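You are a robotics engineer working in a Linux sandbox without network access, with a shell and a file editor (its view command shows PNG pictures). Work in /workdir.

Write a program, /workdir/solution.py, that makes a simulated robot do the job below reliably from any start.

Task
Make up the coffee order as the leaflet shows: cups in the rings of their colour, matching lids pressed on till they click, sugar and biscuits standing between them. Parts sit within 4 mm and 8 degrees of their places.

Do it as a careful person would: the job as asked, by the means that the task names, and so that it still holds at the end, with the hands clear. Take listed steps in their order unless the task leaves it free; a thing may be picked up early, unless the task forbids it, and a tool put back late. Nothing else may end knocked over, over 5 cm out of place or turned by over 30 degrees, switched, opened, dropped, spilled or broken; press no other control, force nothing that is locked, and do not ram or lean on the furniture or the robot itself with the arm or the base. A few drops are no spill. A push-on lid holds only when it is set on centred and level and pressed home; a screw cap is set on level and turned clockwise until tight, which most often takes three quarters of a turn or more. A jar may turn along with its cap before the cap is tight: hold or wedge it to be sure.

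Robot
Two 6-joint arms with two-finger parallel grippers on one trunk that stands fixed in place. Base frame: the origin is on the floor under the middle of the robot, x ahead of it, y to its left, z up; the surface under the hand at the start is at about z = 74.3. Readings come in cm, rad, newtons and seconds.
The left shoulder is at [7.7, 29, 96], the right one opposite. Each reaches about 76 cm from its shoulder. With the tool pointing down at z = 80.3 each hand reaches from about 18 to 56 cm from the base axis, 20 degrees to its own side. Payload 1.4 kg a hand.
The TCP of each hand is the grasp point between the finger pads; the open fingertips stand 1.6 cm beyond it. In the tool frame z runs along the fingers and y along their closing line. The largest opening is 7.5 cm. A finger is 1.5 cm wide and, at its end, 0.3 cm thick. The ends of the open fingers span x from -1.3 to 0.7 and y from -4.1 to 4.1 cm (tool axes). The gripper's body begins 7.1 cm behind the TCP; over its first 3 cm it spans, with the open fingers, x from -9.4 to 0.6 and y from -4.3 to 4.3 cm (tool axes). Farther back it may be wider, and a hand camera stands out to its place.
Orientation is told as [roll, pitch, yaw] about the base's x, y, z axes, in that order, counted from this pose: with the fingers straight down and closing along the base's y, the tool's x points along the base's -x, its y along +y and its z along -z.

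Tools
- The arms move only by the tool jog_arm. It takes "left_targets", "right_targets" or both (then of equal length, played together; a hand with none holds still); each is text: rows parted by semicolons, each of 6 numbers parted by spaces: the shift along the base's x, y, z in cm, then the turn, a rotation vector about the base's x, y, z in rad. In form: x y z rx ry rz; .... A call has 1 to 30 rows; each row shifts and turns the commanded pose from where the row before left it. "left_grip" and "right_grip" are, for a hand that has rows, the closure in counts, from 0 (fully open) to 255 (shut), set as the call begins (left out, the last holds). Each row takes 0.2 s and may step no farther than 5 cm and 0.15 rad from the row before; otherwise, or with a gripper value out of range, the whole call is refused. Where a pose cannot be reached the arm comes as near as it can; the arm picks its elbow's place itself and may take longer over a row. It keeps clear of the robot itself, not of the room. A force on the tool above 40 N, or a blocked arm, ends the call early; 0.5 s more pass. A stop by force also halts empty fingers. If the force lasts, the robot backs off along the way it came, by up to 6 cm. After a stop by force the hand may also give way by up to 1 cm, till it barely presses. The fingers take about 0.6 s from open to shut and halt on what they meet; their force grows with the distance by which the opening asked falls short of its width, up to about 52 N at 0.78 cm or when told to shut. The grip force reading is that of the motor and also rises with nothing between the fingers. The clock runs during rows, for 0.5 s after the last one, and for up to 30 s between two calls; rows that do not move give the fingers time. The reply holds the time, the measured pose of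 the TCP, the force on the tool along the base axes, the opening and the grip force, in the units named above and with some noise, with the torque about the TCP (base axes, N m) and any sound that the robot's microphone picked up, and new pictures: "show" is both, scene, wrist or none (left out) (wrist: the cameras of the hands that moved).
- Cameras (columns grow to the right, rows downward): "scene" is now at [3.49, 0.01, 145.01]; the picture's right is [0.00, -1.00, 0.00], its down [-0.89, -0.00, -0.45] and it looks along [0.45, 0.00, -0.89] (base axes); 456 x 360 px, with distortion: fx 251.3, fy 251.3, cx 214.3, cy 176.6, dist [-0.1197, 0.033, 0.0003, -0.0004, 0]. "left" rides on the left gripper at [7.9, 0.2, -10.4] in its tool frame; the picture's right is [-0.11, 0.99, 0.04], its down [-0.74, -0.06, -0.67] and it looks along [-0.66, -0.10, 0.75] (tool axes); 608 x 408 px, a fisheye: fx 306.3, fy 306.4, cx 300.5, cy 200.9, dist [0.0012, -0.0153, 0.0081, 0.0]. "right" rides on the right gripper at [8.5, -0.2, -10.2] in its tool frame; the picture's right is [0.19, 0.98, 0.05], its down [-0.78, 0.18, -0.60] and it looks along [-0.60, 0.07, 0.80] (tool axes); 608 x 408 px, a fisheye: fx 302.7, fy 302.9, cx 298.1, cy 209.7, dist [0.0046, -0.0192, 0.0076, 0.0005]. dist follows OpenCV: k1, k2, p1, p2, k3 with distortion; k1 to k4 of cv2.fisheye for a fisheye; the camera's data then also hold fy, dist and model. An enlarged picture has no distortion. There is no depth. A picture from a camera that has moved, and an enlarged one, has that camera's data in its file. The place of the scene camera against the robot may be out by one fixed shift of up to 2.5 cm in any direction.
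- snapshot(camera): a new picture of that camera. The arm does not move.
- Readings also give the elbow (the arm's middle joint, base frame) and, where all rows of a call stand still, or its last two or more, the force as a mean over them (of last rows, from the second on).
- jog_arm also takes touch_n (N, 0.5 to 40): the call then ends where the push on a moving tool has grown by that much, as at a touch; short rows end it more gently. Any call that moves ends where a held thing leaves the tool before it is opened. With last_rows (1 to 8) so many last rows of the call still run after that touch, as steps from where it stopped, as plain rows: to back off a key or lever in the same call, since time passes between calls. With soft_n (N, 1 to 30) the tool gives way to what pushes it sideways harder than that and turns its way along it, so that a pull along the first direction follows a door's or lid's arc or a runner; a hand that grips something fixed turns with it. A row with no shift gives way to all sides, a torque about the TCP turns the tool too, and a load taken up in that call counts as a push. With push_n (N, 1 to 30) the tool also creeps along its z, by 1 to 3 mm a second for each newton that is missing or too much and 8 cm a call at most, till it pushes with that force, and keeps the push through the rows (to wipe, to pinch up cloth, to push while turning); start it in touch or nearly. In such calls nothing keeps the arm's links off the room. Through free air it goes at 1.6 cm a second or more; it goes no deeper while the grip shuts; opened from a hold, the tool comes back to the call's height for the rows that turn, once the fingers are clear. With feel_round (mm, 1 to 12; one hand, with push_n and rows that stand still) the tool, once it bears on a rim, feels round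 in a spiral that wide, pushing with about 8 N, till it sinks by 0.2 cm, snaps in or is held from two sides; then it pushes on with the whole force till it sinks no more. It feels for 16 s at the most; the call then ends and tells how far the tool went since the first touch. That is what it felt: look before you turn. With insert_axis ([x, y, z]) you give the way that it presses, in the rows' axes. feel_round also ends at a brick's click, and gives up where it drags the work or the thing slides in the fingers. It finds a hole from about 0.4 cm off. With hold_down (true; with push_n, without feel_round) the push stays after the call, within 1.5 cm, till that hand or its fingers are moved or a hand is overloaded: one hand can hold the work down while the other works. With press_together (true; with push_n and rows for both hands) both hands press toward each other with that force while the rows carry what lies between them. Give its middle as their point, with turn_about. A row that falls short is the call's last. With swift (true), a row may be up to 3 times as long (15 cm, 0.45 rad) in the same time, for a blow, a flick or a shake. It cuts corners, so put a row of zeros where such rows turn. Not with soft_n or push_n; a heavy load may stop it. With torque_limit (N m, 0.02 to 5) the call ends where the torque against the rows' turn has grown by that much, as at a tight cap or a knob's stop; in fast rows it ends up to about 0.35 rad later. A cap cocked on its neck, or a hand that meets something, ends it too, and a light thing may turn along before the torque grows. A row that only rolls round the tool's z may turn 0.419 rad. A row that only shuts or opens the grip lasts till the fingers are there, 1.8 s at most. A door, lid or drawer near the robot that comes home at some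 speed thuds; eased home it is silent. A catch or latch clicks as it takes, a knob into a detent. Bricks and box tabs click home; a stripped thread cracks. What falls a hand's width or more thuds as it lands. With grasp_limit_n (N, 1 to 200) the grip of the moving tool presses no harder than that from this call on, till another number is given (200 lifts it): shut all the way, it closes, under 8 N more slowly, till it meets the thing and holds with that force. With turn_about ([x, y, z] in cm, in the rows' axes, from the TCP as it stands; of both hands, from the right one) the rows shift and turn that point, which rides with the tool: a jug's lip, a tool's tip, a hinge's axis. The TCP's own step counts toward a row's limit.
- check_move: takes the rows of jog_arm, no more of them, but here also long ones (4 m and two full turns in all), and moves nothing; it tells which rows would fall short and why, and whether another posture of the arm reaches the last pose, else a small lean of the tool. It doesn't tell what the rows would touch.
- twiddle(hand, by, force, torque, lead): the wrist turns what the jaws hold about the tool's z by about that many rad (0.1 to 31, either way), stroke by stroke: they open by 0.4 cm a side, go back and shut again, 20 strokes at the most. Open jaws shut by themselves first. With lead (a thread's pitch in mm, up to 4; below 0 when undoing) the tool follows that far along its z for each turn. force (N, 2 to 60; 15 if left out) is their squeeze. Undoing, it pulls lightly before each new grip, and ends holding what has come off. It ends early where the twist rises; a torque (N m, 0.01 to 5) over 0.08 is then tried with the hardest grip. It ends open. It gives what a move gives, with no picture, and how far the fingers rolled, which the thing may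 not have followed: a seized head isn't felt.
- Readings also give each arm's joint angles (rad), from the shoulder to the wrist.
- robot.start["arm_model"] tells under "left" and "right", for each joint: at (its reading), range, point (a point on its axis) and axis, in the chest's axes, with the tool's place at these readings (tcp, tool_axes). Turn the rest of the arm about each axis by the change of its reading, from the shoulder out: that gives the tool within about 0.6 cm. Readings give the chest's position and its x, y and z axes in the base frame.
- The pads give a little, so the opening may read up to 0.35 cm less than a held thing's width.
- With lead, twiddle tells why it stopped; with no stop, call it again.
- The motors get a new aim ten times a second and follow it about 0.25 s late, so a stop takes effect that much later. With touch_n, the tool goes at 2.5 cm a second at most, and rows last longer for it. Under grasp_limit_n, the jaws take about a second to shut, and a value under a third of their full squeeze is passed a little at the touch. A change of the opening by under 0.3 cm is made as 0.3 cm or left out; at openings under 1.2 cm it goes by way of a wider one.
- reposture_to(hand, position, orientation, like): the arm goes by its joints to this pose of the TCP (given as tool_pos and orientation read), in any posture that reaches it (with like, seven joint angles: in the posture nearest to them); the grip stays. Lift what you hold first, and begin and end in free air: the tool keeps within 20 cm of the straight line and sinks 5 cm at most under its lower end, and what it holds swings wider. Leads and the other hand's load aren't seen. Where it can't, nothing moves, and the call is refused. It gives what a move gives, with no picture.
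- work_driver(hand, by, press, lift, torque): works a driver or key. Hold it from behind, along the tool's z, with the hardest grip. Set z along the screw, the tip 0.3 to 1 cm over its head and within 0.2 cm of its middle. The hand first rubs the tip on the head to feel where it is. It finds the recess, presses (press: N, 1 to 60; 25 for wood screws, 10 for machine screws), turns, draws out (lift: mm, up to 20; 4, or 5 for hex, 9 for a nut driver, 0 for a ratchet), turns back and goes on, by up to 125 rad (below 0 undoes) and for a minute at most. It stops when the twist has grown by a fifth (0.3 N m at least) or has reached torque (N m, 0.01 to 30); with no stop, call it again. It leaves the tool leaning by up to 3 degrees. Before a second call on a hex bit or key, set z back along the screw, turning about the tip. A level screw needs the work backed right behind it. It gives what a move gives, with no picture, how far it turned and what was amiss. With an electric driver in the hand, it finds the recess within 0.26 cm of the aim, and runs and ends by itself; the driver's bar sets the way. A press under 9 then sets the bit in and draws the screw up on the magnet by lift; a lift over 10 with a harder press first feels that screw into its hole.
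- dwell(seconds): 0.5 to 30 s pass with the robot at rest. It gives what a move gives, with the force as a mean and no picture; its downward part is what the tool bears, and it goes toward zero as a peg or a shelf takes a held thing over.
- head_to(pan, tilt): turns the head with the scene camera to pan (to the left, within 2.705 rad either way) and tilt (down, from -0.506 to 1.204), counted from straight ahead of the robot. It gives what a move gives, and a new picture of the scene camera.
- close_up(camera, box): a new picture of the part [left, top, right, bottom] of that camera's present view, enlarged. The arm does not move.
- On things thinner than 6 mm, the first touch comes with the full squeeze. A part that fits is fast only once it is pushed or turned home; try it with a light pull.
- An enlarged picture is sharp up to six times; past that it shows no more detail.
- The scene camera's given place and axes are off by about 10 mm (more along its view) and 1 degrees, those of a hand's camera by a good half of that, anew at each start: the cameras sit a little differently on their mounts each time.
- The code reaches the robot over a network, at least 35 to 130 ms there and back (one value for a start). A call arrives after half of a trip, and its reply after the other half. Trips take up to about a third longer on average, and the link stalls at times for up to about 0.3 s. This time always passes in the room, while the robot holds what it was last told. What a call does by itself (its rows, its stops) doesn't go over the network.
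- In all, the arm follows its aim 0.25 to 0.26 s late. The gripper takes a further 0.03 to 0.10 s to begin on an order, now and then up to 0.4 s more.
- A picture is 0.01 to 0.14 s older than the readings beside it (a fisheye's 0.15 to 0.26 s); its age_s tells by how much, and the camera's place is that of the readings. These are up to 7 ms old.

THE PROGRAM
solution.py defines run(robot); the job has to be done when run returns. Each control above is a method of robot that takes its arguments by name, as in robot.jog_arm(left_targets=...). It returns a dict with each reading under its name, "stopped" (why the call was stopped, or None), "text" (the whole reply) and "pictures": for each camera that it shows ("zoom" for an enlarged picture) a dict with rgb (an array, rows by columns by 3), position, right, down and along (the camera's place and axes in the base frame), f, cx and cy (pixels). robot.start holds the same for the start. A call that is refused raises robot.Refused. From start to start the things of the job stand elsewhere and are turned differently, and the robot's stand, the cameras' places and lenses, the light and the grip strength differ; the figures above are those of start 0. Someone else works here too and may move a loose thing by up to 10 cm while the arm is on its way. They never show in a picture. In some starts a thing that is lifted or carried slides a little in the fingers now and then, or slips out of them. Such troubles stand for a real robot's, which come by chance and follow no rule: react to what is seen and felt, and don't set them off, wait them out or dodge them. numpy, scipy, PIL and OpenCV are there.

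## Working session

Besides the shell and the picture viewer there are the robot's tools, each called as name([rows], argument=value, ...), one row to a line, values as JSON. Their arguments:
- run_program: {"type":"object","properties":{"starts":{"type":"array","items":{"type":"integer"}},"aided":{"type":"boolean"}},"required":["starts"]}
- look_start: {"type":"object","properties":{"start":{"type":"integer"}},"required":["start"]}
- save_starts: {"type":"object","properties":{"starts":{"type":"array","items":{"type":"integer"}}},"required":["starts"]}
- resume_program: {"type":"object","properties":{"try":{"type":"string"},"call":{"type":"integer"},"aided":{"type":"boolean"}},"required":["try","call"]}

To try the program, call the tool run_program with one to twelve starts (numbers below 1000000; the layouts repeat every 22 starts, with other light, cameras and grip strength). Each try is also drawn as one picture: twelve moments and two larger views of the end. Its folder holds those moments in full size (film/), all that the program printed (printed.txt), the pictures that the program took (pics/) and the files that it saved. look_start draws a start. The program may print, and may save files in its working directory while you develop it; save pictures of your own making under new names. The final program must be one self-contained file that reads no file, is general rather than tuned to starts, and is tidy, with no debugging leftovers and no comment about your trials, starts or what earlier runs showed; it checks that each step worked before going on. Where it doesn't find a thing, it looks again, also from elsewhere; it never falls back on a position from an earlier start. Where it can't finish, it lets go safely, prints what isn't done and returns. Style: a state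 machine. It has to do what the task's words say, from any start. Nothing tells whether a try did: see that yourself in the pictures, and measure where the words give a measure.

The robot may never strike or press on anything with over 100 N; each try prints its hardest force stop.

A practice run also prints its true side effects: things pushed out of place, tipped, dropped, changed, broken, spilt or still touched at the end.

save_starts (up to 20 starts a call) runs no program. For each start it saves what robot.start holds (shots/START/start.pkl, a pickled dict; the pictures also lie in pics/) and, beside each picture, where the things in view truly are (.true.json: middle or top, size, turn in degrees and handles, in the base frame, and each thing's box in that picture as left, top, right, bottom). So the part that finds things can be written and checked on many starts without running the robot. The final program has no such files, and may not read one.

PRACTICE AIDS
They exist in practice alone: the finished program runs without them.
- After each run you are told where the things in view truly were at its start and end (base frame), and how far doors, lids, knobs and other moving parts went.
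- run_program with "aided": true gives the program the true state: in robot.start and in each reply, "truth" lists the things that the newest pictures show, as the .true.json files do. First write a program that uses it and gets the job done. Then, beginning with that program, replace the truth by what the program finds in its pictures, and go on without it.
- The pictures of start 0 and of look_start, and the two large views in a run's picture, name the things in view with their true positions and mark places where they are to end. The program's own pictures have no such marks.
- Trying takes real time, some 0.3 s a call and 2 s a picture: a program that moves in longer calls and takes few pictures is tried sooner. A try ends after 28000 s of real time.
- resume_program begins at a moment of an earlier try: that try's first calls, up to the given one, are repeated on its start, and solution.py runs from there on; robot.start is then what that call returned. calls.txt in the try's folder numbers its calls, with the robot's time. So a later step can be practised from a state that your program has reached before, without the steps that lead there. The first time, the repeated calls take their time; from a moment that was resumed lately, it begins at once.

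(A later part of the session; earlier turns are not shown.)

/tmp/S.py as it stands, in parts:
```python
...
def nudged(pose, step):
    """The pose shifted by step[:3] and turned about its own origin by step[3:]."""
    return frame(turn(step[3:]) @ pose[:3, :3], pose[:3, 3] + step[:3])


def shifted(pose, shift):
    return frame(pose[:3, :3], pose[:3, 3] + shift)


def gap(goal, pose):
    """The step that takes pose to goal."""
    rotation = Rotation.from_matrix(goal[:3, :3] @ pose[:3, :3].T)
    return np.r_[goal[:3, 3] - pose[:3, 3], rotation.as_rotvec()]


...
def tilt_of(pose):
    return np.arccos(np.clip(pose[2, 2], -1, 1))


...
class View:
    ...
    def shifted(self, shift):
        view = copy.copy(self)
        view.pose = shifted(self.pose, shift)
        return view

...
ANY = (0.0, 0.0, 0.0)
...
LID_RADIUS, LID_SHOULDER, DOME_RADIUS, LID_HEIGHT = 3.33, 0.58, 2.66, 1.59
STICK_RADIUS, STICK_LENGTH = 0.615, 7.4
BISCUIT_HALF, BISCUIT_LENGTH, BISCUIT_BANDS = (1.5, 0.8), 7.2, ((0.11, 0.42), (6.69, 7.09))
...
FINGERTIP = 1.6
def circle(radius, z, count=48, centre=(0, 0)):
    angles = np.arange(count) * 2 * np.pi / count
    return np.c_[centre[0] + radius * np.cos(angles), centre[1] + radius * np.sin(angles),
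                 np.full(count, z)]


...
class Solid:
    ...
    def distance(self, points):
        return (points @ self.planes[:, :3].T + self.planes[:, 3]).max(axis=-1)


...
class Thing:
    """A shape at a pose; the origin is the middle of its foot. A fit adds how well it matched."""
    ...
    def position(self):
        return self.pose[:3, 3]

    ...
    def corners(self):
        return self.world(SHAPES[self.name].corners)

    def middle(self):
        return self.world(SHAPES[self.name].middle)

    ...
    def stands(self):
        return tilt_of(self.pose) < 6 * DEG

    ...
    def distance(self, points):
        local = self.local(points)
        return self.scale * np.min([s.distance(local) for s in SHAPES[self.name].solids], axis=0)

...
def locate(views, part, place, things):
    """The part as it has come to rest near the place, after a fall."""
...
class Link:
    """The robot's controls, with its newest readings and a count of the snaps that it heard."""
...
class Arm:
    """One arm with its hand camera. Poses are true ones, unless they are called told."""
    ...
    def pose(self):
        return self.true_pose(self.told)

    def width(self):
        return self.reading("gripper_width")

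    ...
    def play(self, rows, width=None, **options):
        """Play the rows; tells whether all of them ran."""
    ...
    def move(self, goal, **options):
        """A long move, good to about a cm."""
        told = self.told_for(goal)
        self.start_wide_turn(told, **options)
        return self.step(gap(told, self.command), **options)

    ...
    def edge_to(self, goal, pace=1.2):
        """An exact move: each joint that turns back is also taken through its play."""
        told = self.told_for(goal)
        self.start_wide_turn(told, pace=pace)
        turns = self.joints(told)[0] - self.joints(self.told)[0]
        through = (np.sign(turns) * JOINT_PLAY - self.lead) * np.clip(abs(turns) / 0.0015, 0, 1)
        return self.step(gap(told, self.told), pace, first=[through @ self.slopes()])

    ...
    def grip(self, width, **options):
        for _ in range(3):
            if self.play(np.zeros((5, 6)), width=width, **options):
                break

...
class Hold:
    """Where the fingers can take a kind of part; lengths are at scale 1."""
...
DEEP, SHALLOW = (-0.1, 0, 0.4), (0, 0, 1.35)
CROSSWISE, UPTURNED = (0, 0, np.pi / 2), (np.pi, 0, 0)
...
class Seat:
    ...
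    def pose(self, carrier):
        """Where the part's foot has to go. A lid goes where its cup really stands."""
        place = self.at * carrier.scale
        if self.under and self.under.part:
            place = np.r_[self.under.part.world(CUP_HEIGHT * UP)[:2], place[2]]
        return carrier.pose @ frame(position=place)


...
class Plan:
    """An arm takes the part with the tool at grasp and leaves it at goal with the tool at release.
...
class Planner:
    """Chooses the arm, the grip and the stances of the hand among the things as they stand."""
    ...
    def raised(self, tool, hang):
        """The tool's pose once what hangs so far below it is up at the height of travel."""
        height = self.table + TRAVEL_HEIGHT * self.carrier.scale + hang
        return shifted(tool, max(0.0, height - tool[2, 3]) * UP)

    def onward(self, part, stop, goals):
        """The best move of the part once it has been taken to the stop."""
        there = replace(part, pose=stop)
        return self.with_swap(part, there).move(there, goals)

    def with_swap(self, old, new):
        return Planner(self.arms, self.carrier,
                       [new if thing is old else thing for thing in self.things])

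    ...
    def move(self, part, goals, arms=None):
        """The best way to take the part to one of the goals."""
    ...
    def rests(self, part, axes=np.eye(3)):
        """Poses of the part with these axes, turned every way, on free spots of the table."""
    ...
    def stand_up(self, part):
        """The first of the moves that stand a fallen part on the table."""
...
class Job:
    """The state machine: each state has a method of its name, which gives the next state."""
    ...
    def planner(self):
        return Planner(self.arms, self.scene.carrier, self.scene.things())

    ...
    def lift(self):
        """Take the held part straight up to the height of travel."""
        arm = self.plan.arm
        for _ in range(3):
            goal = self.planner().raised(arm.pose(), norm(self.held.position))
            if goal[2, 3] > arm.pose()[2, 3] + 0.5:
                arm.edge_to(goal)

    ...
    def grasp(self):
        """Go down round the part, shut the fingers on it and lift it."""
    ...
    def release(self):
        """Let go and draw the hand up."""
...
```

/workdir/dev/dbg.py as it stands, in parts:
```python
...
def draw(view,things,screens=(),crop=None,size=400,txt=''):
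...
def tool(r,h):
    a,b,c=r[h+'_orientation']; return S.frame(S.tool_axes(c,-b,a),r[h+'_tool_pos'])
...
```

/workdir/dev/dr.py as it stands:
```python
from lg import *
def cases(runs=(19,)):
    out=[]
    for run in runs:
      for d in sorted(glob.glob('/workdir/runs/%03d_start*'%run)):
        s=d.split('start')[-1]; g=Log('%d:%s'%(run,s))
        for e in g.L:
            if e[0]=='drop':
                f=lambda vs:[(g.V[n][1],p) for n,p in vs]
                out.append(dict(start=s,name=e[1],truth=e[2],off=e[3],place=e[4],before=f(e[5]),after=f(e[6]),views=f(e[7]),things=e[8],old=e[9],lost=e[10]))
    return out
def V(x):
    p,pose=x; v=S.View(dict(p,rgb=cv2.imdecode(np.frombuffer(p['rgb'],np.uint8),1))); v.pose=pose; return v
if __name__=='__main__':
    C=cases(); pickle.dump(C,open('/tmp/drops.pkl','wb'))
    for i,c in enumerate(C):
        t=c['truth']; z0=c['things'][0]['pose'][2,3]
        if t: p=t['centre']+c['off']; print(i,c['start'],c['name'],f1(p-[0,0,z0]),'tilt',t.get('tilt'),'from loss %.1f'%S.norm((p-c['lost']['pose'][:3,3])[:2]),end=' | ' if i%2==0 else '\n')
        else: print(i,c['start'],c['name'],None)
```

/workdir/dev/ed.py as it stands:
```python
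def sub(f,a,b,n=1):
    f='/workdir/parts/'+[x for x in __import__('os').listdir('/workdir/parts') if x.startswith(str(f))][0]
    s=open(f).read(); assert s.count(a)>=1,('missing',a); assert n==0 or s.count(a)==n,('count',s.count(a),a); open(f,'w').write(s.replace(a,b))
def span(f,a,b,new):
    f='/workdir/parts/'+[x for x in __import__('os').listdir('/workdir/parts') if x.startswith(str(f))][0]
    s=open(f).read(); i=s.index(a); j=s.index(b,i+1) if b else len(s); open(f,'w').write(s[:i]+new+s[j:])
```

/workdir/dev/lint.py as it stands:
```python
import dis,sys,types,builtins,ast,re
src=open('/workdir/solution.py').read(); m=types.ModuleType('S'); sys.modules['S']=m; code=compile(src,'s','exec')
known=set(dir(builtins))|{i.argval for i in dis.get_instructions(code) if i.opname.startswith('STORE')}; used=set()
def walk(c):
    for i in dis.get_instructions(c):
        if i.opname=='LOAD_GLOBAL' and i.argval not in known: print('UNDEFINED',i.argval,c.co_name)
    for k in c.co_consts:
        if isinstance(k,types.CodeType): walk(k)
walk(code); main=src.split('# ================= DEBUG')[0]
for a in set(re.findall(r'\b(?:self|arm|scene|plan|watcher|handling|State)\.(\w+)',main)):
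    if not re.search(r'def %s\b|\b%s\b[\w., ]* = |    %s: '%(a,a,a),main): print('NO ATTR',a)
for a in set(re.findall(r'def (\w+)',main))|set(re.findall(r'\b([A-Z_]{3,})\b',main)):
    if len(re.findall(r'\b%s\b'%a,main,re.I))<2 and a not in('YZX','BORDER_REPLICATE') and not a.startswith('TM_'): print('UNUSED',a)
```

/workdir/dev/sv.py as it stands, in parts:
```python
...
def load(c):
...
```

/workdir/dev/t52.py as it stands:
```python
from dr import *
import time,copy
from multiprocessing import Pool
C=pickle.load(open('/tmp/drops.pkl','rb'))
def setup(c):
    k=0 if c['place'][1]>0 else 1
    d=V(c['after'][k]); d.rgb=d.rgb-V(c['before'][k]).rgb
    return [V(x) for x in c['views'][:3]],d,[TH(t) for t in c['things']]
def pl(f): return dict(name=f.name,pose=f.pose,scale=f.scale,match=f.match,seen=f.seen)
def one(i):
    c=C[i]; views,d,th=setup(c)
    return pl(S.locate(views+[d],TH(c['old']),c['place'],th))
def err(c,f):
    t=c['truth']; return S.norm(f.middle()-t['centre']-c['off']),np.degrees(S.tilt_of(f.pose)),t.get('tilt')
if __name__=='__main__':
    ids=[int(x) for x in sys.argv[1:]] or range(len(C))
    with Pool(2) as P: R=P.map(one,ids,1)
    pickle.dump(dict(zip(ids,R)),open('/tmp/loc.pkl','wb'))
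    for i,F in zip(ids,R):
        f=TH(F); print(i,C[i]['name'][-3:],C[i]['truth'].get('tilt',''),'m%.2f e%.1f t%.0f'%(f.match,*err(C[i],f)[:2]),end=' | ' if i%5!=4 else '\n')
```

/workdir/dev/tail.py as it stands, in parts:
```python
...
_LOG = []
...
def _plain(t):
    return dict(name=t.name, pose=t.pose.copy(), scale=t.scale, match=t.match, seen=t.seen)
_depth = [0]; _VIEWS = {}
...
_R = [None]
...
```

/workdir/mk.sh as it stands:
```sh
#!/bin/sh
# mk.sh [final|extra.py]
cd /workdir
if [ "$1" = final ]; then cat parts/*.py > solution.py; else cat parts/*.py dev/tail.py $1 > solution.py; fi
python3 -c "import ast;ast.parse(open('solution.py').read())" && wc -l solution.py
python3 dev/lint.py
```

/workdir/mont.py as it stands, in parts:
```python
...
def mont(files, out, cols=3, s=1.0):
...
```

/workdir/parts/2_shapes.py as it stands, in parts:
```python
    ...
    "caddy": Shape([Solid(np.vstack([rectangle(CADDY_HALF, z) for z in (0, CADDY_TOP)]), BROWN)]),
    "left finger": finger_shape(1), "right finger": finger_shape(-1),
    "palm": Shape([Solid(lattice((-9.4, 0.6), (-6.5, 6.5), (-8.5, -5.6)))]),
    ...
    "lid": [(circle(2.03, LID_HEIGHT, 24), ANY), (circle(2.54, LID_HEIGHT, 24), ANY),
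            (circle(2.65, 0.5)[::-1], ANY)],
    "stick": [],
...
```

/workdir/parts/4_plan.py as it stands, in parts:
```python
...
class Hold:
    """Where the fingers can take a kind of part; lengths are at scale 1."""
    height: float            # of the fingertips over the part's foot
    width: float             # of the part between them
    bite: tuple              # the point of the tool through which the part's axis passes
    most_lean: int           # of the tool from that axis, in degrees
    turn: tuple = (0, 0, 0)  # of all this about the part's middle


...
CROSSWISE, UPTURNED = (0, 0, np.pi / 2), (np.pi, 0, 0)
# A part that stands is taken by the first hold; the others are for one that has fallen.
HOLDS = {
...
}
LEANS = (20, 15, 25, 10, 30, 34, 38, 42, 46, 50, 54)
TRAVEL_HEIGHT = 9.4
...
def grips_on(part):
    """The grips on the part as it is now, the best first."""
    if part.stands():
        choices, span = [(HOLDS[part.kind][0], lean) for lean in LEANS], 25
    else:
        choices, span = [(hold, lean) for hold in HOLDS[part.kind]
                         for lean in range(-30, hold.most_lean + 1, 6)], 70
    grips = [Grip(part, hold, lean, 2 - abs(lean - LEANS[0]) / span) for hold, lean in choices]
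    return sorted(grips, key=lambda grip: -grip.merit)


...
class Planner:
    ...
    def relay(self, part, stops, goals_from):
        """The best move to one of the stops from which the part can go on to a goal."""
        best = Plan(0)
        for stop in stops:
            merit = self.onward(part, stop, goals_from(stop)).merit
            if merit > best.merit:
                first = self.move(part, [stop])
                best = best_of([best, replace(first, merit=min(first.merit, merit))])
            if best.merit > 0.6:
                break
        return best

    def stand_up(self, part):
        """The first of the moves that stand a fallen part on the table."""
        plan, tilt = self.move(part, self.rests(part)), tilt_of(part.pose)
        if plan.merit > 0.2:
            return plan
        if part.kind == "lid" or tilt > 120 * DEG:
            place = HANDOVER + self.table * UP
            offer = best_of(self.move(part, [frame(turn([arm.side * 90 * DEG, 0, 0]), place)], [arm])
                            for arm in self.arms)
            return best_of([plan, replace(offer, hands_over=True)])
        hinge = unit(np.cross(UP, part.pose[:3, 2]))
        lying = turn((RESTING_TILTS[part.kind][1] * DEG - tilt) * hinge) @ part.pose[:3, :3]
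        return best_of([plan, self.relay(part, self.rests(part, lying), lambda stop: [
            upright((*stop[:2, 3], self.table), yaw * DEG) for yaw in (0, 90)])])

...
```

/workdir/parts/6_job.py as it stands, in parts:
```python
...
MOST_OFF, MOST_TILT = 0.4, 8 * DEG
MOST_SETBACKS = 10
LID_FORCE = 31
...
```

View /workdir/v/a.png

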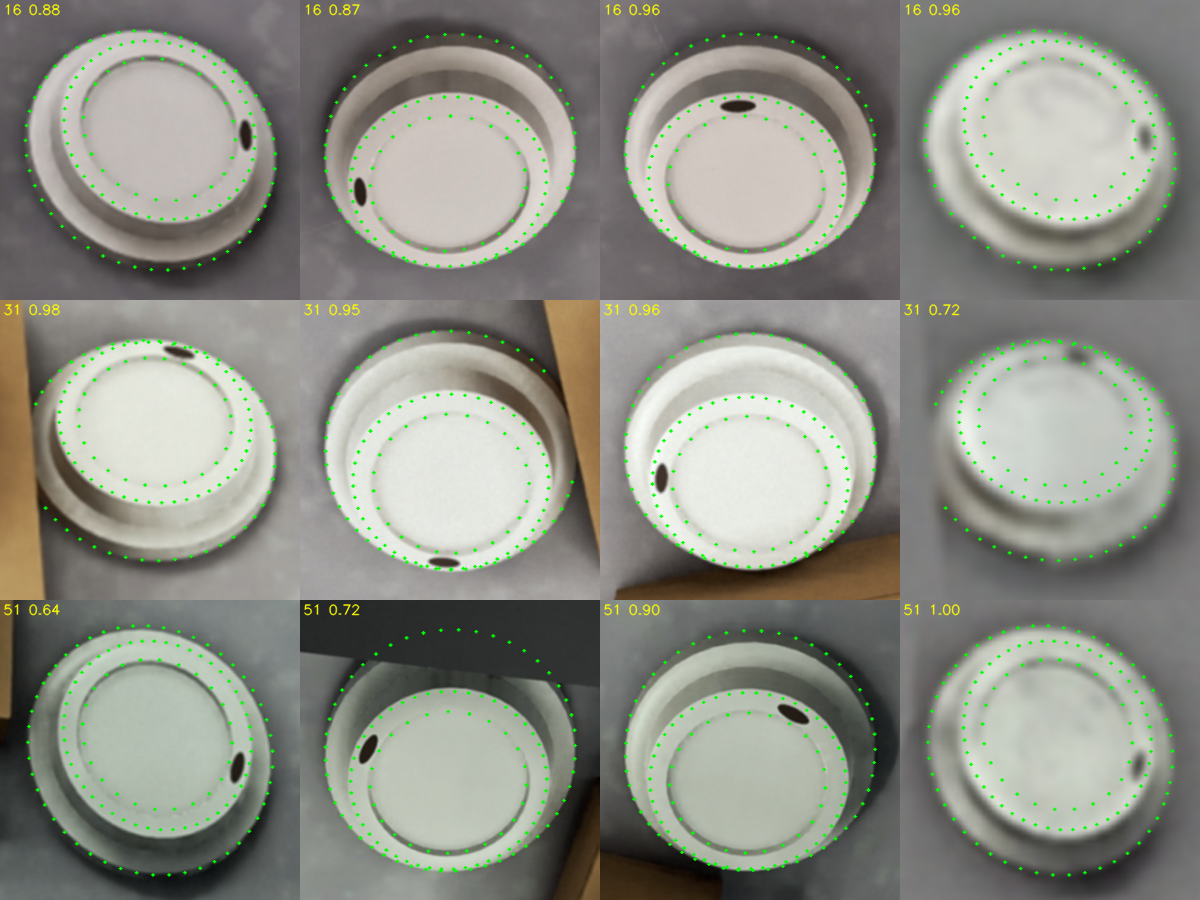

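```bash
cd /workdir/dev && export OMP_NUM_THREADS=1 && python3 - <<'E'
from ed import *
sub(2,'''            (circle(2.65, 0.5)[::-1], ANY)],''','''            (circle(3.28, LID_SHOULDER, 24), ANY), (circle(2.65, 0.5)[::-1], ANY)],''')
E
time python3 t52.py 2 3 9 10 16 17 23 24 30 31 37 38 44 51 52
```

```text
2 lid 12 m0.76 e0.1 t11 | 3 lid 180 m0.84 e0.2 t180 | 9 lid 34 m0.78 e0.1 t33
10 lid 34 m0.75 e0.4 t34 | 16 lid 0 m0.65 e0.1 t0 | 17 lid 0 m0.69 e0.2 t0 | 23 lid 0 m0.65 e0.5 t0 | 24 lid 38 m0.68 e0.0 t37
30 lid 0 m0.73 e0.1 t2 | 31 lid 0 m0.73 e0.1 t2 | 37 lid 180 m0.86 e0.2 t180 | 38 lid 180 m0.90 e0.1 t180 | 44 lid 47 m0.71 e0.2 t47
51 lid 0 m0.64 e0.5 t0 | 52 lid 0 m0.70 e0.1 t2 | 
real	1m42.234s
user	3m11.175s
sys	0m7.723s
```

```bash
cd /workdir/dev && export OMP_NUM_THREADS=1 && cat > t57.py <<'E'
from t52 import *
def neg(a):
    i,name=a; c=C[i]; views,d,th=setup(c); o=TH(c['old']); o.name=name
    f=S.locate(views+[d],o,c['place'],th); g=S.locate(views,o,c['place'],th) if i in(5,25) else f
    return '%d %s %.2f/%.2f'%(i,name[:1]+name[-3:],f.match,g.match)
if __name__=='__main__':
    with Pool(2) as P: print(' | '.join(P.map(neg,[(i,n) for i in (5,12,25,40,46) for n in ('white lid','black lid','white cup','biscuit')]+[(i,'sugar stick') for i in (6,13,20,41)],1)))
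E
time python3 t57.py
```

```text
5 wlid 0.46/0.46 | 5 blid 0.42/0.43 | 5 wcup 0.67/0.89 | 5 buit 0.30/0.29 | 12 wlid 0.44/0.44 | 12 blid 0.42/0.42 | 12 wcup 0.32/0.32 | 12 buit 0.38/0.38 | 25 wlid 0.58/0.50 | 25 blid 0.36/0.58 | 25 wcup 0.37/0.43 | 25 buit 0.26/0.43 | 40 wlid 0.37/0.37 | 40 blid 0.38/0.38 | 40 wcup 0.35/0.35 | 40 buit 0.30/0.30 | 46 wlid 0.55/0.55 | 46 blid 0.32/0.32 | 46 wcup 0.33/0.33 | 46 buit 0.25/0.25 | 6 sick 0.74/0.74 | 13 sick 0.68/0.68 | 20 sick 0.60/0.60 | 41 sick 0.75/0.75
real	5m11.012s
user	9m29.237s
sys	0m28.773s
```

```bash
cd /workdir/dev && export OMP_NUM_THREADS=1 && cat > t58.py <<'E'
from t52 import *
R=pickle.load(open('/tmp/loc_all.pkl','rb')); R.update(pickle.load(open('/tmp/loc.pkl','rb')))
st=pickle.load(open(glob.glob('/workdir/shots/0/start.pkl')[0],'rb'))
class F: start=st
L=S.Link(F); arms=[S.Arm(L,n) for n in('left','right')]
def desc(p):
    if p.merit<=0: return 'NONE %.1f'%p.merit
    return '%s m%.1f rel%.0f w%.0f/%.0f->t%.0f%s'%(p.arm.name[0],p.merit,np.degrees(np.arccos(-p.grip.tool[2,2])),np.degrees(np.arccos(-p.grasp[2,2])),np.degrees(np.arccos(-p.release[2,2])),np.degrees(S.tilt_of(p.goal)),' HO' if p.hands_over else '')
def one(i):
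    c=C[i]; f=TH(R[i]); th=[TH(t) for t in c['things']]+[f]
    if f.stands(): return None
    t0=time.time(); P=S.Planner(arms,th[0],th); p=P.stand_up(f); s='%d %s t%.0f: %s (%.0fs)'%(i,f.kind,np.degrees(S.tilt_of(f.pose)),desc(p),time.time()-t0)
    if p.hands_over:
        g=S.replace(f,pose=p.goal); Q=P.with_swap(f,g); T=p.release; h=p.grip.width/2
        Q.things+=[S.Thing("left finger",S.shifted(T,h*T[:3,1])),S.Thing("right finger",S.shifted(T,-h*T[:3,1])),S.Thing('palm',T)]
        q=Q.move(g,Q.rests(g),[a for a in arms if a is not p.arm]); s+=' then '+desc(q)
        if q.merit>0: s+=' cross %.0f'%np.degrees(np.arccos(abs(q.grasp[:3,1]@T[:3,1])))
    return s
if __name__=='__main__':
    with Pool(2) as P: print('\n'.join(x for x in P.map(one,[int(x) for x in sys.argv[1:]] or range(len(C)),1) if x))
E
time python3 t58.py
```

```text
0 cup t38: r m1.7 rel42 w4/42->t0 (0s)
2 lid t11: r m1.8 rel30 w35/30->t0 (0s)
3 lid t180: r m1.4 rel174 w6/84->t90 HO (1s) then l m1.2 rel0 w90/0->t0 cross 60
8 cup t84: r m0.5 rel24 w61/24->t0 (1s)
9 lid t33: r m1.8 rel30 w19/30->t0 (0s)
10 lid t34: r m1.5 rel36 w55/36->t0 (0s)
11 stick t90: l m0.5 rel108 w18/18->t90 (36s)
14 biscuit t90: NONE 0.0 (13s)
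15 cup t180: r m0.5 rel144 w36/67->t90 HO (1s) then l m1.6 rel0 w90/0->t0 cross 48
18 stick t90: l m0.1 rel30 w60/30->t0 (109s)
21 biscuit t90: NONE 0.0 (13s)
22 cup t82: r m0.7 rel114 w34/32->t82 (1s)
24 lid t37: l m1.3 rel18 w28/18->t0 (0s)
25 stick t12: l m1.9 rel18 w9/18->t0 (0s)
26 stick t90: r m0.8 rel84 w6/6->t90 (1s)
28 biscuit t90: r m0.7 rel78 w12/12->t90 (1s)
32 stick t90: r m0.5 rel114 w24/24->t90 (41s)
34 biscuit t90: l m1.0 rel60 w30/60->t0 (0s)
35 biscuit t90: r m0.9 rel54 w36/54->t0 (0s)
37 lid t180: l m1.1 rel180 w0/90->t90 HO (1s) then r m1.2 rel0 w90/0->t0 cross 60
38 lid t180: r m1.6 rel180 w0/90->t90 HO (1s) then l m1.2 rel0 w90/0->t0 cross 60
40 stick t90: NONE 0.0 (11s)
41 biscuit t90: l m0.6 rel30 w60/30->t0 (0s)
43 cup t41: l m1.6 rel48 w11/48->t0 (0s)
44 lid t47: l m1.6 rel42 w9/42->t0 (0s)
47 biscuit t90: NONE 0.0 (12s)
55 biscuit t62: r m0.9 rel60 w16/60->t0 (0s)
real	2m6.076s
user	3m59.063s
sys	0m0.160s
```

```bash
cd /workdir/dev && export OMP_NUM_THREADS=1 && python3 - <<'E'
from ed import *
span(4,'''        best = Plan(0)
        for stop in stops:''','    def stand_up','''        return self.move(part, [stop for stop in stops
                                if self.onward(part, stop, goals_from(stop)).merit > 0.5])

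''')
E
cat > t59.py <<'E'
from t58 import *
ims=[]
for i in (14,21,47,40,18,11,32,26):
    c=C[i]; f=TH(R[i]); th=[TH(t) for t in c['things']]
    print(i,f1(f.middle()-[0,0,th[0].position[2]]),f1(f.pose[:3,2]),'y up %.1f'%f.pose[2,1],'gap %.1f'%min(t.distance(f.corners()).min() for t in th))
    ims.append(draw(V(c['views'][0]),[f],th,size=290,txt=str(i)))
mont(ims,'/workdir/v/a.png',4)
E
python3 t59.py
```

```text
14 [48.7 -4.2 3.5] [-1.0 0.1 -0.0] y up 1.0 gap 0.0
21 [50.2 -11.8 0.7] [-1.0 0.2 -0.0] y up 1.0 gap 2.4
47 [38.0 -7.6 0.8] [-0.9 0.4 -0.0] y up 1.0 gap 0.8
40 [61.6 10.8 0.5] [0.9 -0.5 0.0] y up -0.0 gap 3.6
18 [48.6 4.4 6.9] [-0.3 1.0 -0.0] y up 0.0 gap 0.0
11 [46.3 22.3 0.6] [0.3 1.0 -0.0] y up 0.0 gap 1.3
32 [56.1 -12.9 0.6] [0.9 -0.3 -0.0] y up 0.0 gap 6.7
26 [43.2 -10.4 0.7] [0.9 -0.5 -0.0] y up 0.0 gap 1.0
```

View /workdir/v/a.png

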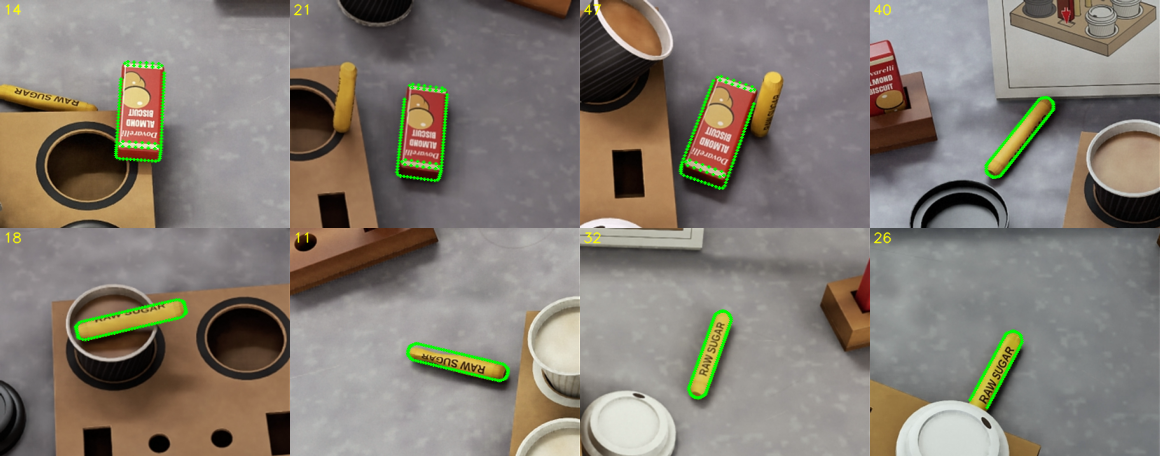

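```bash
cd /workdir/dev && export OMP_NUM_THREADS=1 && python3 - <<'E'
from ed import *
sub(4,'''    most_lean: int           # of the tool from that axis, in degrees''','''    leans: range             # of the tool from that axis, in degrees''')
span(4,'# A part that stands is taken','LEANS = (20','''FROM_THE_END, FROM_ALL_ROUND = range(-30, 55, 6), range(-138, 139, 6)
# A part that stands is taken by the first hold; the others are for one that has fallen.
HOLDS = {
    "cup": [Hold(4.1, 6.03, DEEP, FROM_ALL_ROUND), Hold(4.1, 5.0, DEEP, FROM_THE_END, UPTURNED)],
    "lid": [Hold(LID_SHOULDER + 0.25, 2 * DOME_RADIUS, (0.25, 0, FINGERTIP), FROM_THE_END),
            Hold(0.55, 2 * LID_RADIUS, (0, 0, 1.0), range(-60, 91, 6), UPTURNED)],
    "stick": [Hold(5.0, 2 * STICK_RADIUS, bite, FROM_ALL_ROUND) for bite in (DEEP, SHALLOW)],
    "biscuit": [Hold(4.1, 2 * BISCUIT_HALF[0], DEEP, FROM_ALL_ROUND, CROSSWISE),
                Hold(4.1, 2 * BISCUIT_HALF[0], SHALLOW, FROM_ALL_ROUND, CROSSWISE),
                Hold(4.1, 2 * BISCUIT_HALF[1], SHALLOW, FROM_ALL_ROUND)],
}
''')
sub(4,'''        choices, span = [(hold, lean) for hold in HOLDS[part.kind]
                         for lean in range(-30, hold.most_lean + 1, 6)], 70''','''        choices, span = [(hold, lean) for hold in HOLDS[part.kind] for lean in hold.leans], 80''')
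E
time python3 t58.py 8 11 14 18 21 22 26 28 32 34 40 47
```

```text
8 cup t84: r m0.5 rel24 w61/24->t0 (1s)
11 stick t90: l m0.4 rel60 w30/60->t0 (1s)
14 biscuit t90: l m0.4 rel54 w36/54->t0 (0s)
18 stick t90: l m0.3 rel60 w30/60->t0 (2s)
21 biscuit t90: r m0.7 rel54 w36/54->t0 (0s)
22 cup t82: l m1.1 rel48 w34/48->t0 (0s)
26 stick t90: r m1.1 rel84 w6/6->t90 (41s)
28 biscuit t90: r m1.2 rel84 w6/6->t90 (14s)
32 stick t90: r m0.6 rel114 w24/24->t90 (71s)
34 biscuit t90: l m1.2 rel42 w48/42->t0 (0s)
40 stick t90: l m0.2 rel126 w36/36->t90 (17s)
47 biscuit t90: r m0.3 rel114 w24/24->t90 (19s)
real	1m28.539s
user	2m42.772s
sys	0m0.118s
```

```bash
cd /workdir && cat > dev/x5.py <<'E'

# ---- practice only: open the fingers on the way, to exercise the recovery
_rng = [None]; _count = Counter()
_carry = Job.carry
def _drop(s):
    if _rng[0] is None:
        r = _rng[0] = np.random.default_rng(int(abs(s.scene.carrier.position.sum()) * 10))
        s._which = {"cup": {int(r.integers(2, 7))}, "lid": {1, int(r.integers(3, 6))}, "stick": {int(r.integers(1, 3))}, "biscuit": {int(r.integers(1, 3))}}
    plan, arm, kind = s.plan, s.plan.arm, s.plan.part.kind
    if not plan.seat: return _carry(s)
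    _count[kind] += 1
    if _count[kind] not in s._which[kind]: return _carry(s)
    s.lift()
    over = s.planner().raised(plan.release, norm(s.held.position))
    g = gap(over, arm.pose()); f = _rng[0].uniform(0.3, 0.9)
    arm.edge_to(nudged(arm.pose(), f * g), pace=2.5)
    least = arm.least_width
    _LOG.append(("state", _R[0].n, "DROP", None, None, None, []))
    arm.play([g / max(norm(g[:3]) / 2.5, norm(g[3:]) / .13)] * 2 + [np.zeros(6)] * 3, width=min(7.5, arm.width() + (1.0 if kind == "stick" else 0.7)))
    arm.grip(0)
    arm.least_width = least
    return _carry(s)
Job.carry = _drop
_loc = locate
def locate(views, part, place, things):
    _depth[0] += 1
    try: r = _loc(views, part, place, things)
    finally: _depth[0] -= 1
    _LOG.append(("locate", [(v.n, v.pose.copy()) for v in views], _plain(part), place, [_plain(t) for t in things], _plain(r)))
    return r
MOST_SETBACKS = 14
E
python3 - <<'E'
s=open('/workdir/dev/x5.py').read(); i=s.index('_loc = locate'); j=s.index('MOST_SETBACKS')
open('/workdir/dev/tail.py','a').write(s[i:j]); open('/workdir/dev/x5.py','w').write(s[:i]+s[j:])
E
./mk.sh dev/x5.py
```

```text
2054 solution.py
NO ATTR mean
UNUSED MORPH_OPEN
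UNUSED INTER_LINEAR
UNUSED MORPH_CLOSE
UNUSED ZYZ
```

run_program(starts=[154,155,156,157,158,159], aided=true)

```text
start 154: the program ran to its end; ended at 1484 s after 1002 calls; force stops 0; side effects: none; picture: runs/020_start154/film.png
truly, at the start (base frame, cm): cup carrier middle [36.4, -2.5, 75.8], turned -16.0 degrees; black piccolo cup middle [26.2, 21.5, 77.4], turned -111.0 degrees; black piccolo cup middle [38.2, 18.6, 77.4], turned -131.0 degrees; white piccolo cup middle [30.1, -21.4, 77.4], turned -76.0 degrees; white piccolo cup middle [40.7, -23.2, 77.4], turned -111.0 degrees; wrapped biscuit middle [55.5, 23.0, 78.6], turned 103.0 degrees; sugar stick middle [54.1, 29.0, 78.7]; wrapped biscuit middle [54.0, -27.8, 78.6], turned 73.0 degrees; sugar stick middle [53.1, -33.9, 78.7]; black piccolo lid middle [34.5, 34.2, 75.1], turned -78.0 degrees; black piccolo lid middle [45.3, 30.6, 75.1], turned -50.0 degrees; white piccolo lid middle [25.1, -34.5, 75.1], turned -20.0 degrees; white piccolo lid middle [36.5, -37.2, 75.1], turned 7.0 degrees; sugar caddy middle [53.6, -30.7, 75.6], turned -99.0 degrees; sugar caddy middle [54.8, 25.8, 75.6], turned -77.0 degrees; leaflet middle [67.3, -2.8, 87.7], turned -99.0 degrees
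truly, at the end (base frame, cm): cup carrier middle [36.7, -2.6, 75.8], turned -15.0 degrees; black piccolo cup middle [27.7, -5.2, 77.9], turned -116.0 degrees; black piccolo cup middle [30.4, 3.9, 77.9], turned -172.0 degrees; white piccolo cup middle [45.8, -0.1, 77.9], turned -79.0 degrees; white piccolo cup middle [43.2, -9.3, 77.9], turned -93.0 degrees; wrapped biscuit middle [35.1, -8.8, 78.4], turned -14.0 degrees; sugar stick middle [36.2, -4.7, 78.4]; wrapped biscuit middle [38.3, 3.4, 78.4], turned 165.0 degrees; sugar stick middle [37.2, -0.6, 78.5]; black piccolo lid middle [30.4, 3.9, 81.3], turned -135.0 degrees; black piccolo lid middle [27.7, -5.2, 81.3], turned -112.0 degrees; white piccolo lid middle [43.2, -9.3, 81.3], turned -9.0 degrees; white piccolo lid middle [45.8, -0.1, 81.3], turned 11.0 degrees; sugar caddy middle [53.5, -30.6, 75.6], turned -98.0 degrees
The order is made up.
calls 1002 views 397 real 1871 cpu 165

start 155: the program ran to its end; ended at 1223 s after 799 calls; force stops 0; side effects: none; picture: runs/020_start155/film.png
truly, at the start (base frame, cm): cup carrier middle [46.8, 9.0, 74.6], turned -96.0 degrees; black piccolo cup middle [32.0, 23.4, 76.1], turned -79.0 degrees; black piccolo cup middle [46.7, 28.8, 76.1], turned -94.0 degrees; white piccolo cup middle [32.3, -15.5, 76.1], turned -87.0 degrees; white piccolo cup middle [39.5, -18.3, 76.1], turned -111.0 degrees; wrapped biscuit middle [60.5, 31.5, 77.1], turned 132.0 degrees; sugar stick middle [56.6, 35.7, 77.2]; wrapped biscuit middle [61.7, -10.7, 77.1], turned 96.0 degrees; sugar stick middle [62.3, -16.3, 77.2]; black piccolo lid middle [32.7, 36.3, 73.9], turned -48.0 degrees; black piccolo lid middle [46.5, 38.6, 73.9], turned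 -71.0 degrees; white piccolo lid middle [40.4, -27.8, 73.9], turned -25.0 degrees; white piccolo lid middle [50.1, -28.4, 73.9], turned 67.0 degrees; sugar caddy middle [58.7, 33.4, 74.4], turned -48.0 degrees
truly, at the end (base frame, cm): cup carrier middle [47.0, 9.0, 74.6], turned -96.0 degrees; black piccolo cup middle [52.2, 15.8, 76.4], turned -54.0 degrees; black piccolo cup middle [43.4, 16.7, 76.4], turned -115.0 degrees; white piccolo cup middle [50.5, 1.1, 76.5], turned -61.0 degrees; white piccolo cup middle [41.9, 2.0, 76.4], turned -98.0 degrees; wrapped biscuit middle [52.9, 8.3, 76.9], turned 84.0 degrees; sugar stick middle [49.1, 8.7, 76.9]; wrapped biscuit middle [41.2, 9.6, 76.9], turned 84.0 degrees; sugar stick middle [45.1, 9.2, 77.0]; black piccolo lid middle [52.2, 15.8, 79.7], turned -47.0 degrees; black piccolo lid middle [43.4, 16.7, 79.7], turned -104.0 degrees; white piccolo lid middle [41.9, 2.0, 79.7], turned 2.0 degrees; white piccolo lid middle [50.5, 1.1, 79.7], turned 101.0 degrees
The order is made up.
calls 799 views 319 real 1508 cpu 140

start 156: the program ran to its end; ended at 1509 s after 948 calls; force stops 0; side effects: none; picture: runs/020_start156/film.png
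truly, at the start (base frame, cm): cup carrier middle [41.7, 6.3, 74.6], turned 90.0 degrees; black piccolo cup middle [30.7, 27.8, 76.1], turned 67.0 degrees; black piccolo cup middle [45.8, 25.5, 76.1], turned -69.0 degrees; white piccolo cup middle [40.6, -13.7, 76.1], turned -80.0 degrees; white piccolo cup middle [49.0, -13.6, 76.1], turned -92.0 degrees; wrapped biscuit middle [58.5, 28.5, 77.1], turned 115.0 degrees; sugar stick middle [56.2, 33.6, 77.2]; wrapped biscuit middle [63.5, -13.1, 77.1], turned 89.0 degrees; sugar stick middle [63.3, -18.7, 77.2]; black piccolo lid middle [33.1, 39.9, 74.0], turned -65.0 degrees; black piccolo lid middle [51.1, 45.0, 74.0], turned -62.0 degrees; white piccolo lid middle [40.9, -24.9, 74.0], turned -52.0 degrees; white piccolo lid middle [55.6, -27.4, 74.0], turned 100.0 degrees; sugar caddy middle [57.4, 30.9, 74.4], turned -65.0 degrees
truly, at the end (base frame, cm): cup carrier middle [41.9, 6.2, 74.6], turned 90.0 degrees; black piccolo cup middle [37.6, -1.1, 76.5], turned 66.0 degrees; black piccolo cup middle [46.1, -1.1, 76.5], turned -100.0 degrees; white piccolo cup middle [37.7, 13.4, 76.5], turned -57.0 degrees; white piccolo cup middle [46.3, 13.4, 76.5], turned -81.0 degrees; wrapped biscuit middle [36.1, 6.2, 76.9], turned 89.0 degrees; sugar stick middle [34.6, -19.8, 73.7]; wrapped biscuit middle [47.6, 6.2, 76.9], turned 90.0 degrees; sugar stick middle [43.8, 6.2, 77.0]; black piccolo lid middle [46.1, -1.1, 79.6], turned -130.0 degrees; black piccolo lid middle [37.6, -1.1, 79.6], turned -119.0 degrees; white piccolo lid middle [46.3, 13.4, 79.6], turned -9.0 degrees; white piccolo lid middle [37.7, 13.4, 79.6], turned 104.0 degrees
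The order is made up.
calls 948 views 362 real 1911 cpu 196

start 157: the program ran to its end; ended at 1407 s after 808 calls; force stops 0; side effects: none; picture: runs/020_start157/film.png
truly, at the start (base frame, cm): cup carrier middle [42.6, 0.1, 75.3], turned -175.0 degrees; black piccolo cup middle [36.1, 23.3, 76.8], turned -85.0 degrees; black piccolo cup middle [59.6, 15.6, 76.8], turned -60.0 degrees; white piccolo cup middle [31.6, -16.5, 76.8], turned -106.0 degrees; white piccolo cup middle [43.8, -19.2, 76.8], turned -37.0 degrees; wrapped biscuit middle [64.9, 26.1, 77.9], turned 86.0 degrees; sugar stick middle [65.1, 31.8, 78.0]; wrapped biscuit middle [66.2, -17.5, 77.9], turned 66.0 degrees; sugar stick middle [63.8, -22.7, 78.0]; black piccolo lid middle [41.4, 37.2, 74.6], turned 138.0 degrees; black piccolo lid middle [50.1, 27.3, 74.6], turned -92.0 degrees; white piccolo lid middle [39.4, -34.4, 74.6], turned -22.0 degrees; white piccolo lid middle [56.0, -32.3, 74.6], turned 60.0 degrees; sugar caddy middle [65.0, 28.8, 75.1], turned -92.0 degrees
truly, at the end (base frame, cm): cup carrier middle [42.8, -0.1, 75.3], turned -175.0 degrees; black piccolo cup middle [49.8, 4.8, 77.2], turned -104.0 degrees; black piccolo cup middle [50.7, -4.0, 77.2], turned -73.0 degrees; white piccolo cup middle [35.1, 3.6, 77.2], turned 116.0 degrees; white piccolo cup middle [35.7, -5.2, 77.2], turned -5.0 degrees; wrapped biscuit middle [44.4, 11.6, 74.6], turned 117.0 degrees; sugar stick middle [43.1, -2.2, 77.8]; wrapped biscuit middle [66.2, -17.5, 77.9], turned 66.0 degrees; sugar stick middle [42.6, 1.9, 77.8]; black piccolo lid middle [49.8, 4.8, 80.5], turned 66.0 degrees; black piccolo lid middle [50.7, -4.0, 80.5], turned -118.0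 degrees; white piccolo lid middle [35.7, -5.2, 80.5], turned 26.0 degrees; white piccolo lid middle [35.1, 3.6, 80.5], turned 112.0 degrees
Not done: biscuit, biscuit
calls 808 views 307 real 1653 cpu 208

start 158: the program ran to its end; ended at 1857 s after 1124 calls; force stops 0; side effects: none; picture: runs/020_start158/film.png
truly, at the start (base frame, cm): cup carrier middle [33.3, 2.5, 75.9], turned -115.0 degrees; black piccolo cup middle [31.3, 22.0, 77.5], turned -101.0 degrees; black piccolo cup middle [39.0, 22.6, 77.5], turned -105.0 degrees; white piccolo cup middle [24.7, -18.9, 77.5], turned 180.0 degrees; white piccolo cup middle [49.6, -16.4, 77.5], turned -111.0 degrees; wrapped biscuit middle [52.6, 22.5, 78.6], turned 108.0 degrees; sugar stick middle [50.6, 28.2, 78.7]; wrapped biscuit middle [52.8, -26.4, 78.6], turned 111.0 degrees; sugar stick middle [54.9, -31.9, 78.7]; black piccolo lid middle [31.3, 34.6, 75.2], turned -51.0 degrees; black piccolo lid middle [42.7, 34.1, 75.2], turned -155.0 degrees; white piccolo lid middle [23.8, -35.2, 75.2], turned 24.0 degrees; white piccolo lid middle [38.3, -27.7, 75.2], turned -6.0 degrees; sugar caddy middle [51.7, 25.2, 75.7], turned -70.0 degrees; sugar caddy middle [53.8, -29.0, 75.7], turned -69.0 degrees; leaflet middle [66.1, -1.1, 86.8], turned -88.0 degrees
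truly, at the end (base frame, cm): cup carrier middle [33.6, 2.6, 75.9], turned -116.0 degrees; black piccolo cup middle [33.0, 11.7, 77.9], turned -102.0 degrees; black piccolo cup middle [41.3, 7.5, 77.9], turned -126.0 degrees; white piccolo cup middle [26.0, -2.6, 77.9], turned -176.0 degrees; white piccolo cup middle [34.5, -6.4, 77.9], turned -89.0 degrees; wrapped biscuit middle [39.2, -0.2, 78.4], turned -117.0 degrees; sugar stick middle [35.5, 1.7, 78.5]; wrapped biscuit middle [28.0, 5.3, 78.4], turned 65.0 degrees; sugar stick middle [31.8, 3.5, 78.5]; black piccolo lid middle [41.3, 7.5, 81.3], turned -111.0 degrees; black piccolo lid middle [33.0, 11.7, 81.3], turned 152.0 degrees; white piccolo lid middle [19.6, -43.9, 75.2], turned 21.0 degrees; white piccolo lid middle [34.5, -6.4, 81.3], turned -4.0 degrees
Not done: white lid
calls 1124 views 436 real 2087 cpu 187

start 159: the program ran to its end; ended at 1468 s after 875 calls; force stops 0; side effects: none; picture: runs/020_start159/film.png
truly, at the start (base frame, cm): cup carrier middle [46.0, 8.2, 75.1], turned 92.0 degrees; black piccolo cup middle [28.5, 25.2, 76.6], turned -66.0 degrees; black piccolo cup middle [36.9, 26.6, 76.6], turned -77.0 degrees; white piccolo cup middle [40.6, -18.8, 76.6], turned -69.0 degrees; white piccolo cup middle [50.0, -12.4, 76.6], turned -80.0 degrees; wrapped biscuit middle [61.6, 31.4, 77.7], turned 80.0 degrees; sugar stick middle [62.6, 37.1, 77.8]; wrapped biscuit middle [59.8, -23.6, 77.7], turned 107.0 degrees; sugar stick middle [61.4, -29.1, 77.8]; black piccolo lid middle [31.6, 39.0, 74.4], turned -94.0 degrees; black piccolo lid middle [48.5, 27.6, 74.4], turned -22.0 degrees; white piccolo lid middle [35.7, -28.1, 74.4], turned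 22.0 degrees; white piccolo lid middle [51.4, -27.0, 74.4], turned 50.0 degrees; sugar caddy middle [62.1, 34.1, 74.9], turned -100.0 degrees; sugar caddy middle [60.5, -26.2, 74.9], turned -73.0 degrees
truly, at the end (base frame, cm): cup carrier middle [46.6, 7.8, 75.1], turned 92.0 degrees; black piccolo cup middle [51.4, 0.4, 77.0], turned -39.0 degrees; black piccolo cup middle [42.6, 0.1, 77.0], turned -116.0 degrees; white piccolo cup middle [50.9, 15.2, 77.0], turned -28.0 degrees; white piccolo cup middle [42.1, 14.8, 77.0], turned -45.0 degrees; wrapped biscuit middle [52.5, 7.9, 77.5], turned 93.0 degrees; sugar stick middle [48.7, 7.9, 77.5]; wrapped biscuit middle [40.8, 7.6, 77.5], turned 91.0 degrees; sugar stick middle [44.7, 7.7, 77.6]; black piccolo lid middle [51.4, 0.4, 80.2], turned -123.0 degrees; black piccolo lid middle [42.6, 0.1, 80.2], turned -63.0 degrees; white piccolo lid middle [50.9, 15.2, 80.2], turned 66.0 degrees; white piccolo lid middle [42.1, 14.8, 80.2], turned 69.0 degrees
The order is made up.
calls 875 views 334 real 1751 cpu 160
```

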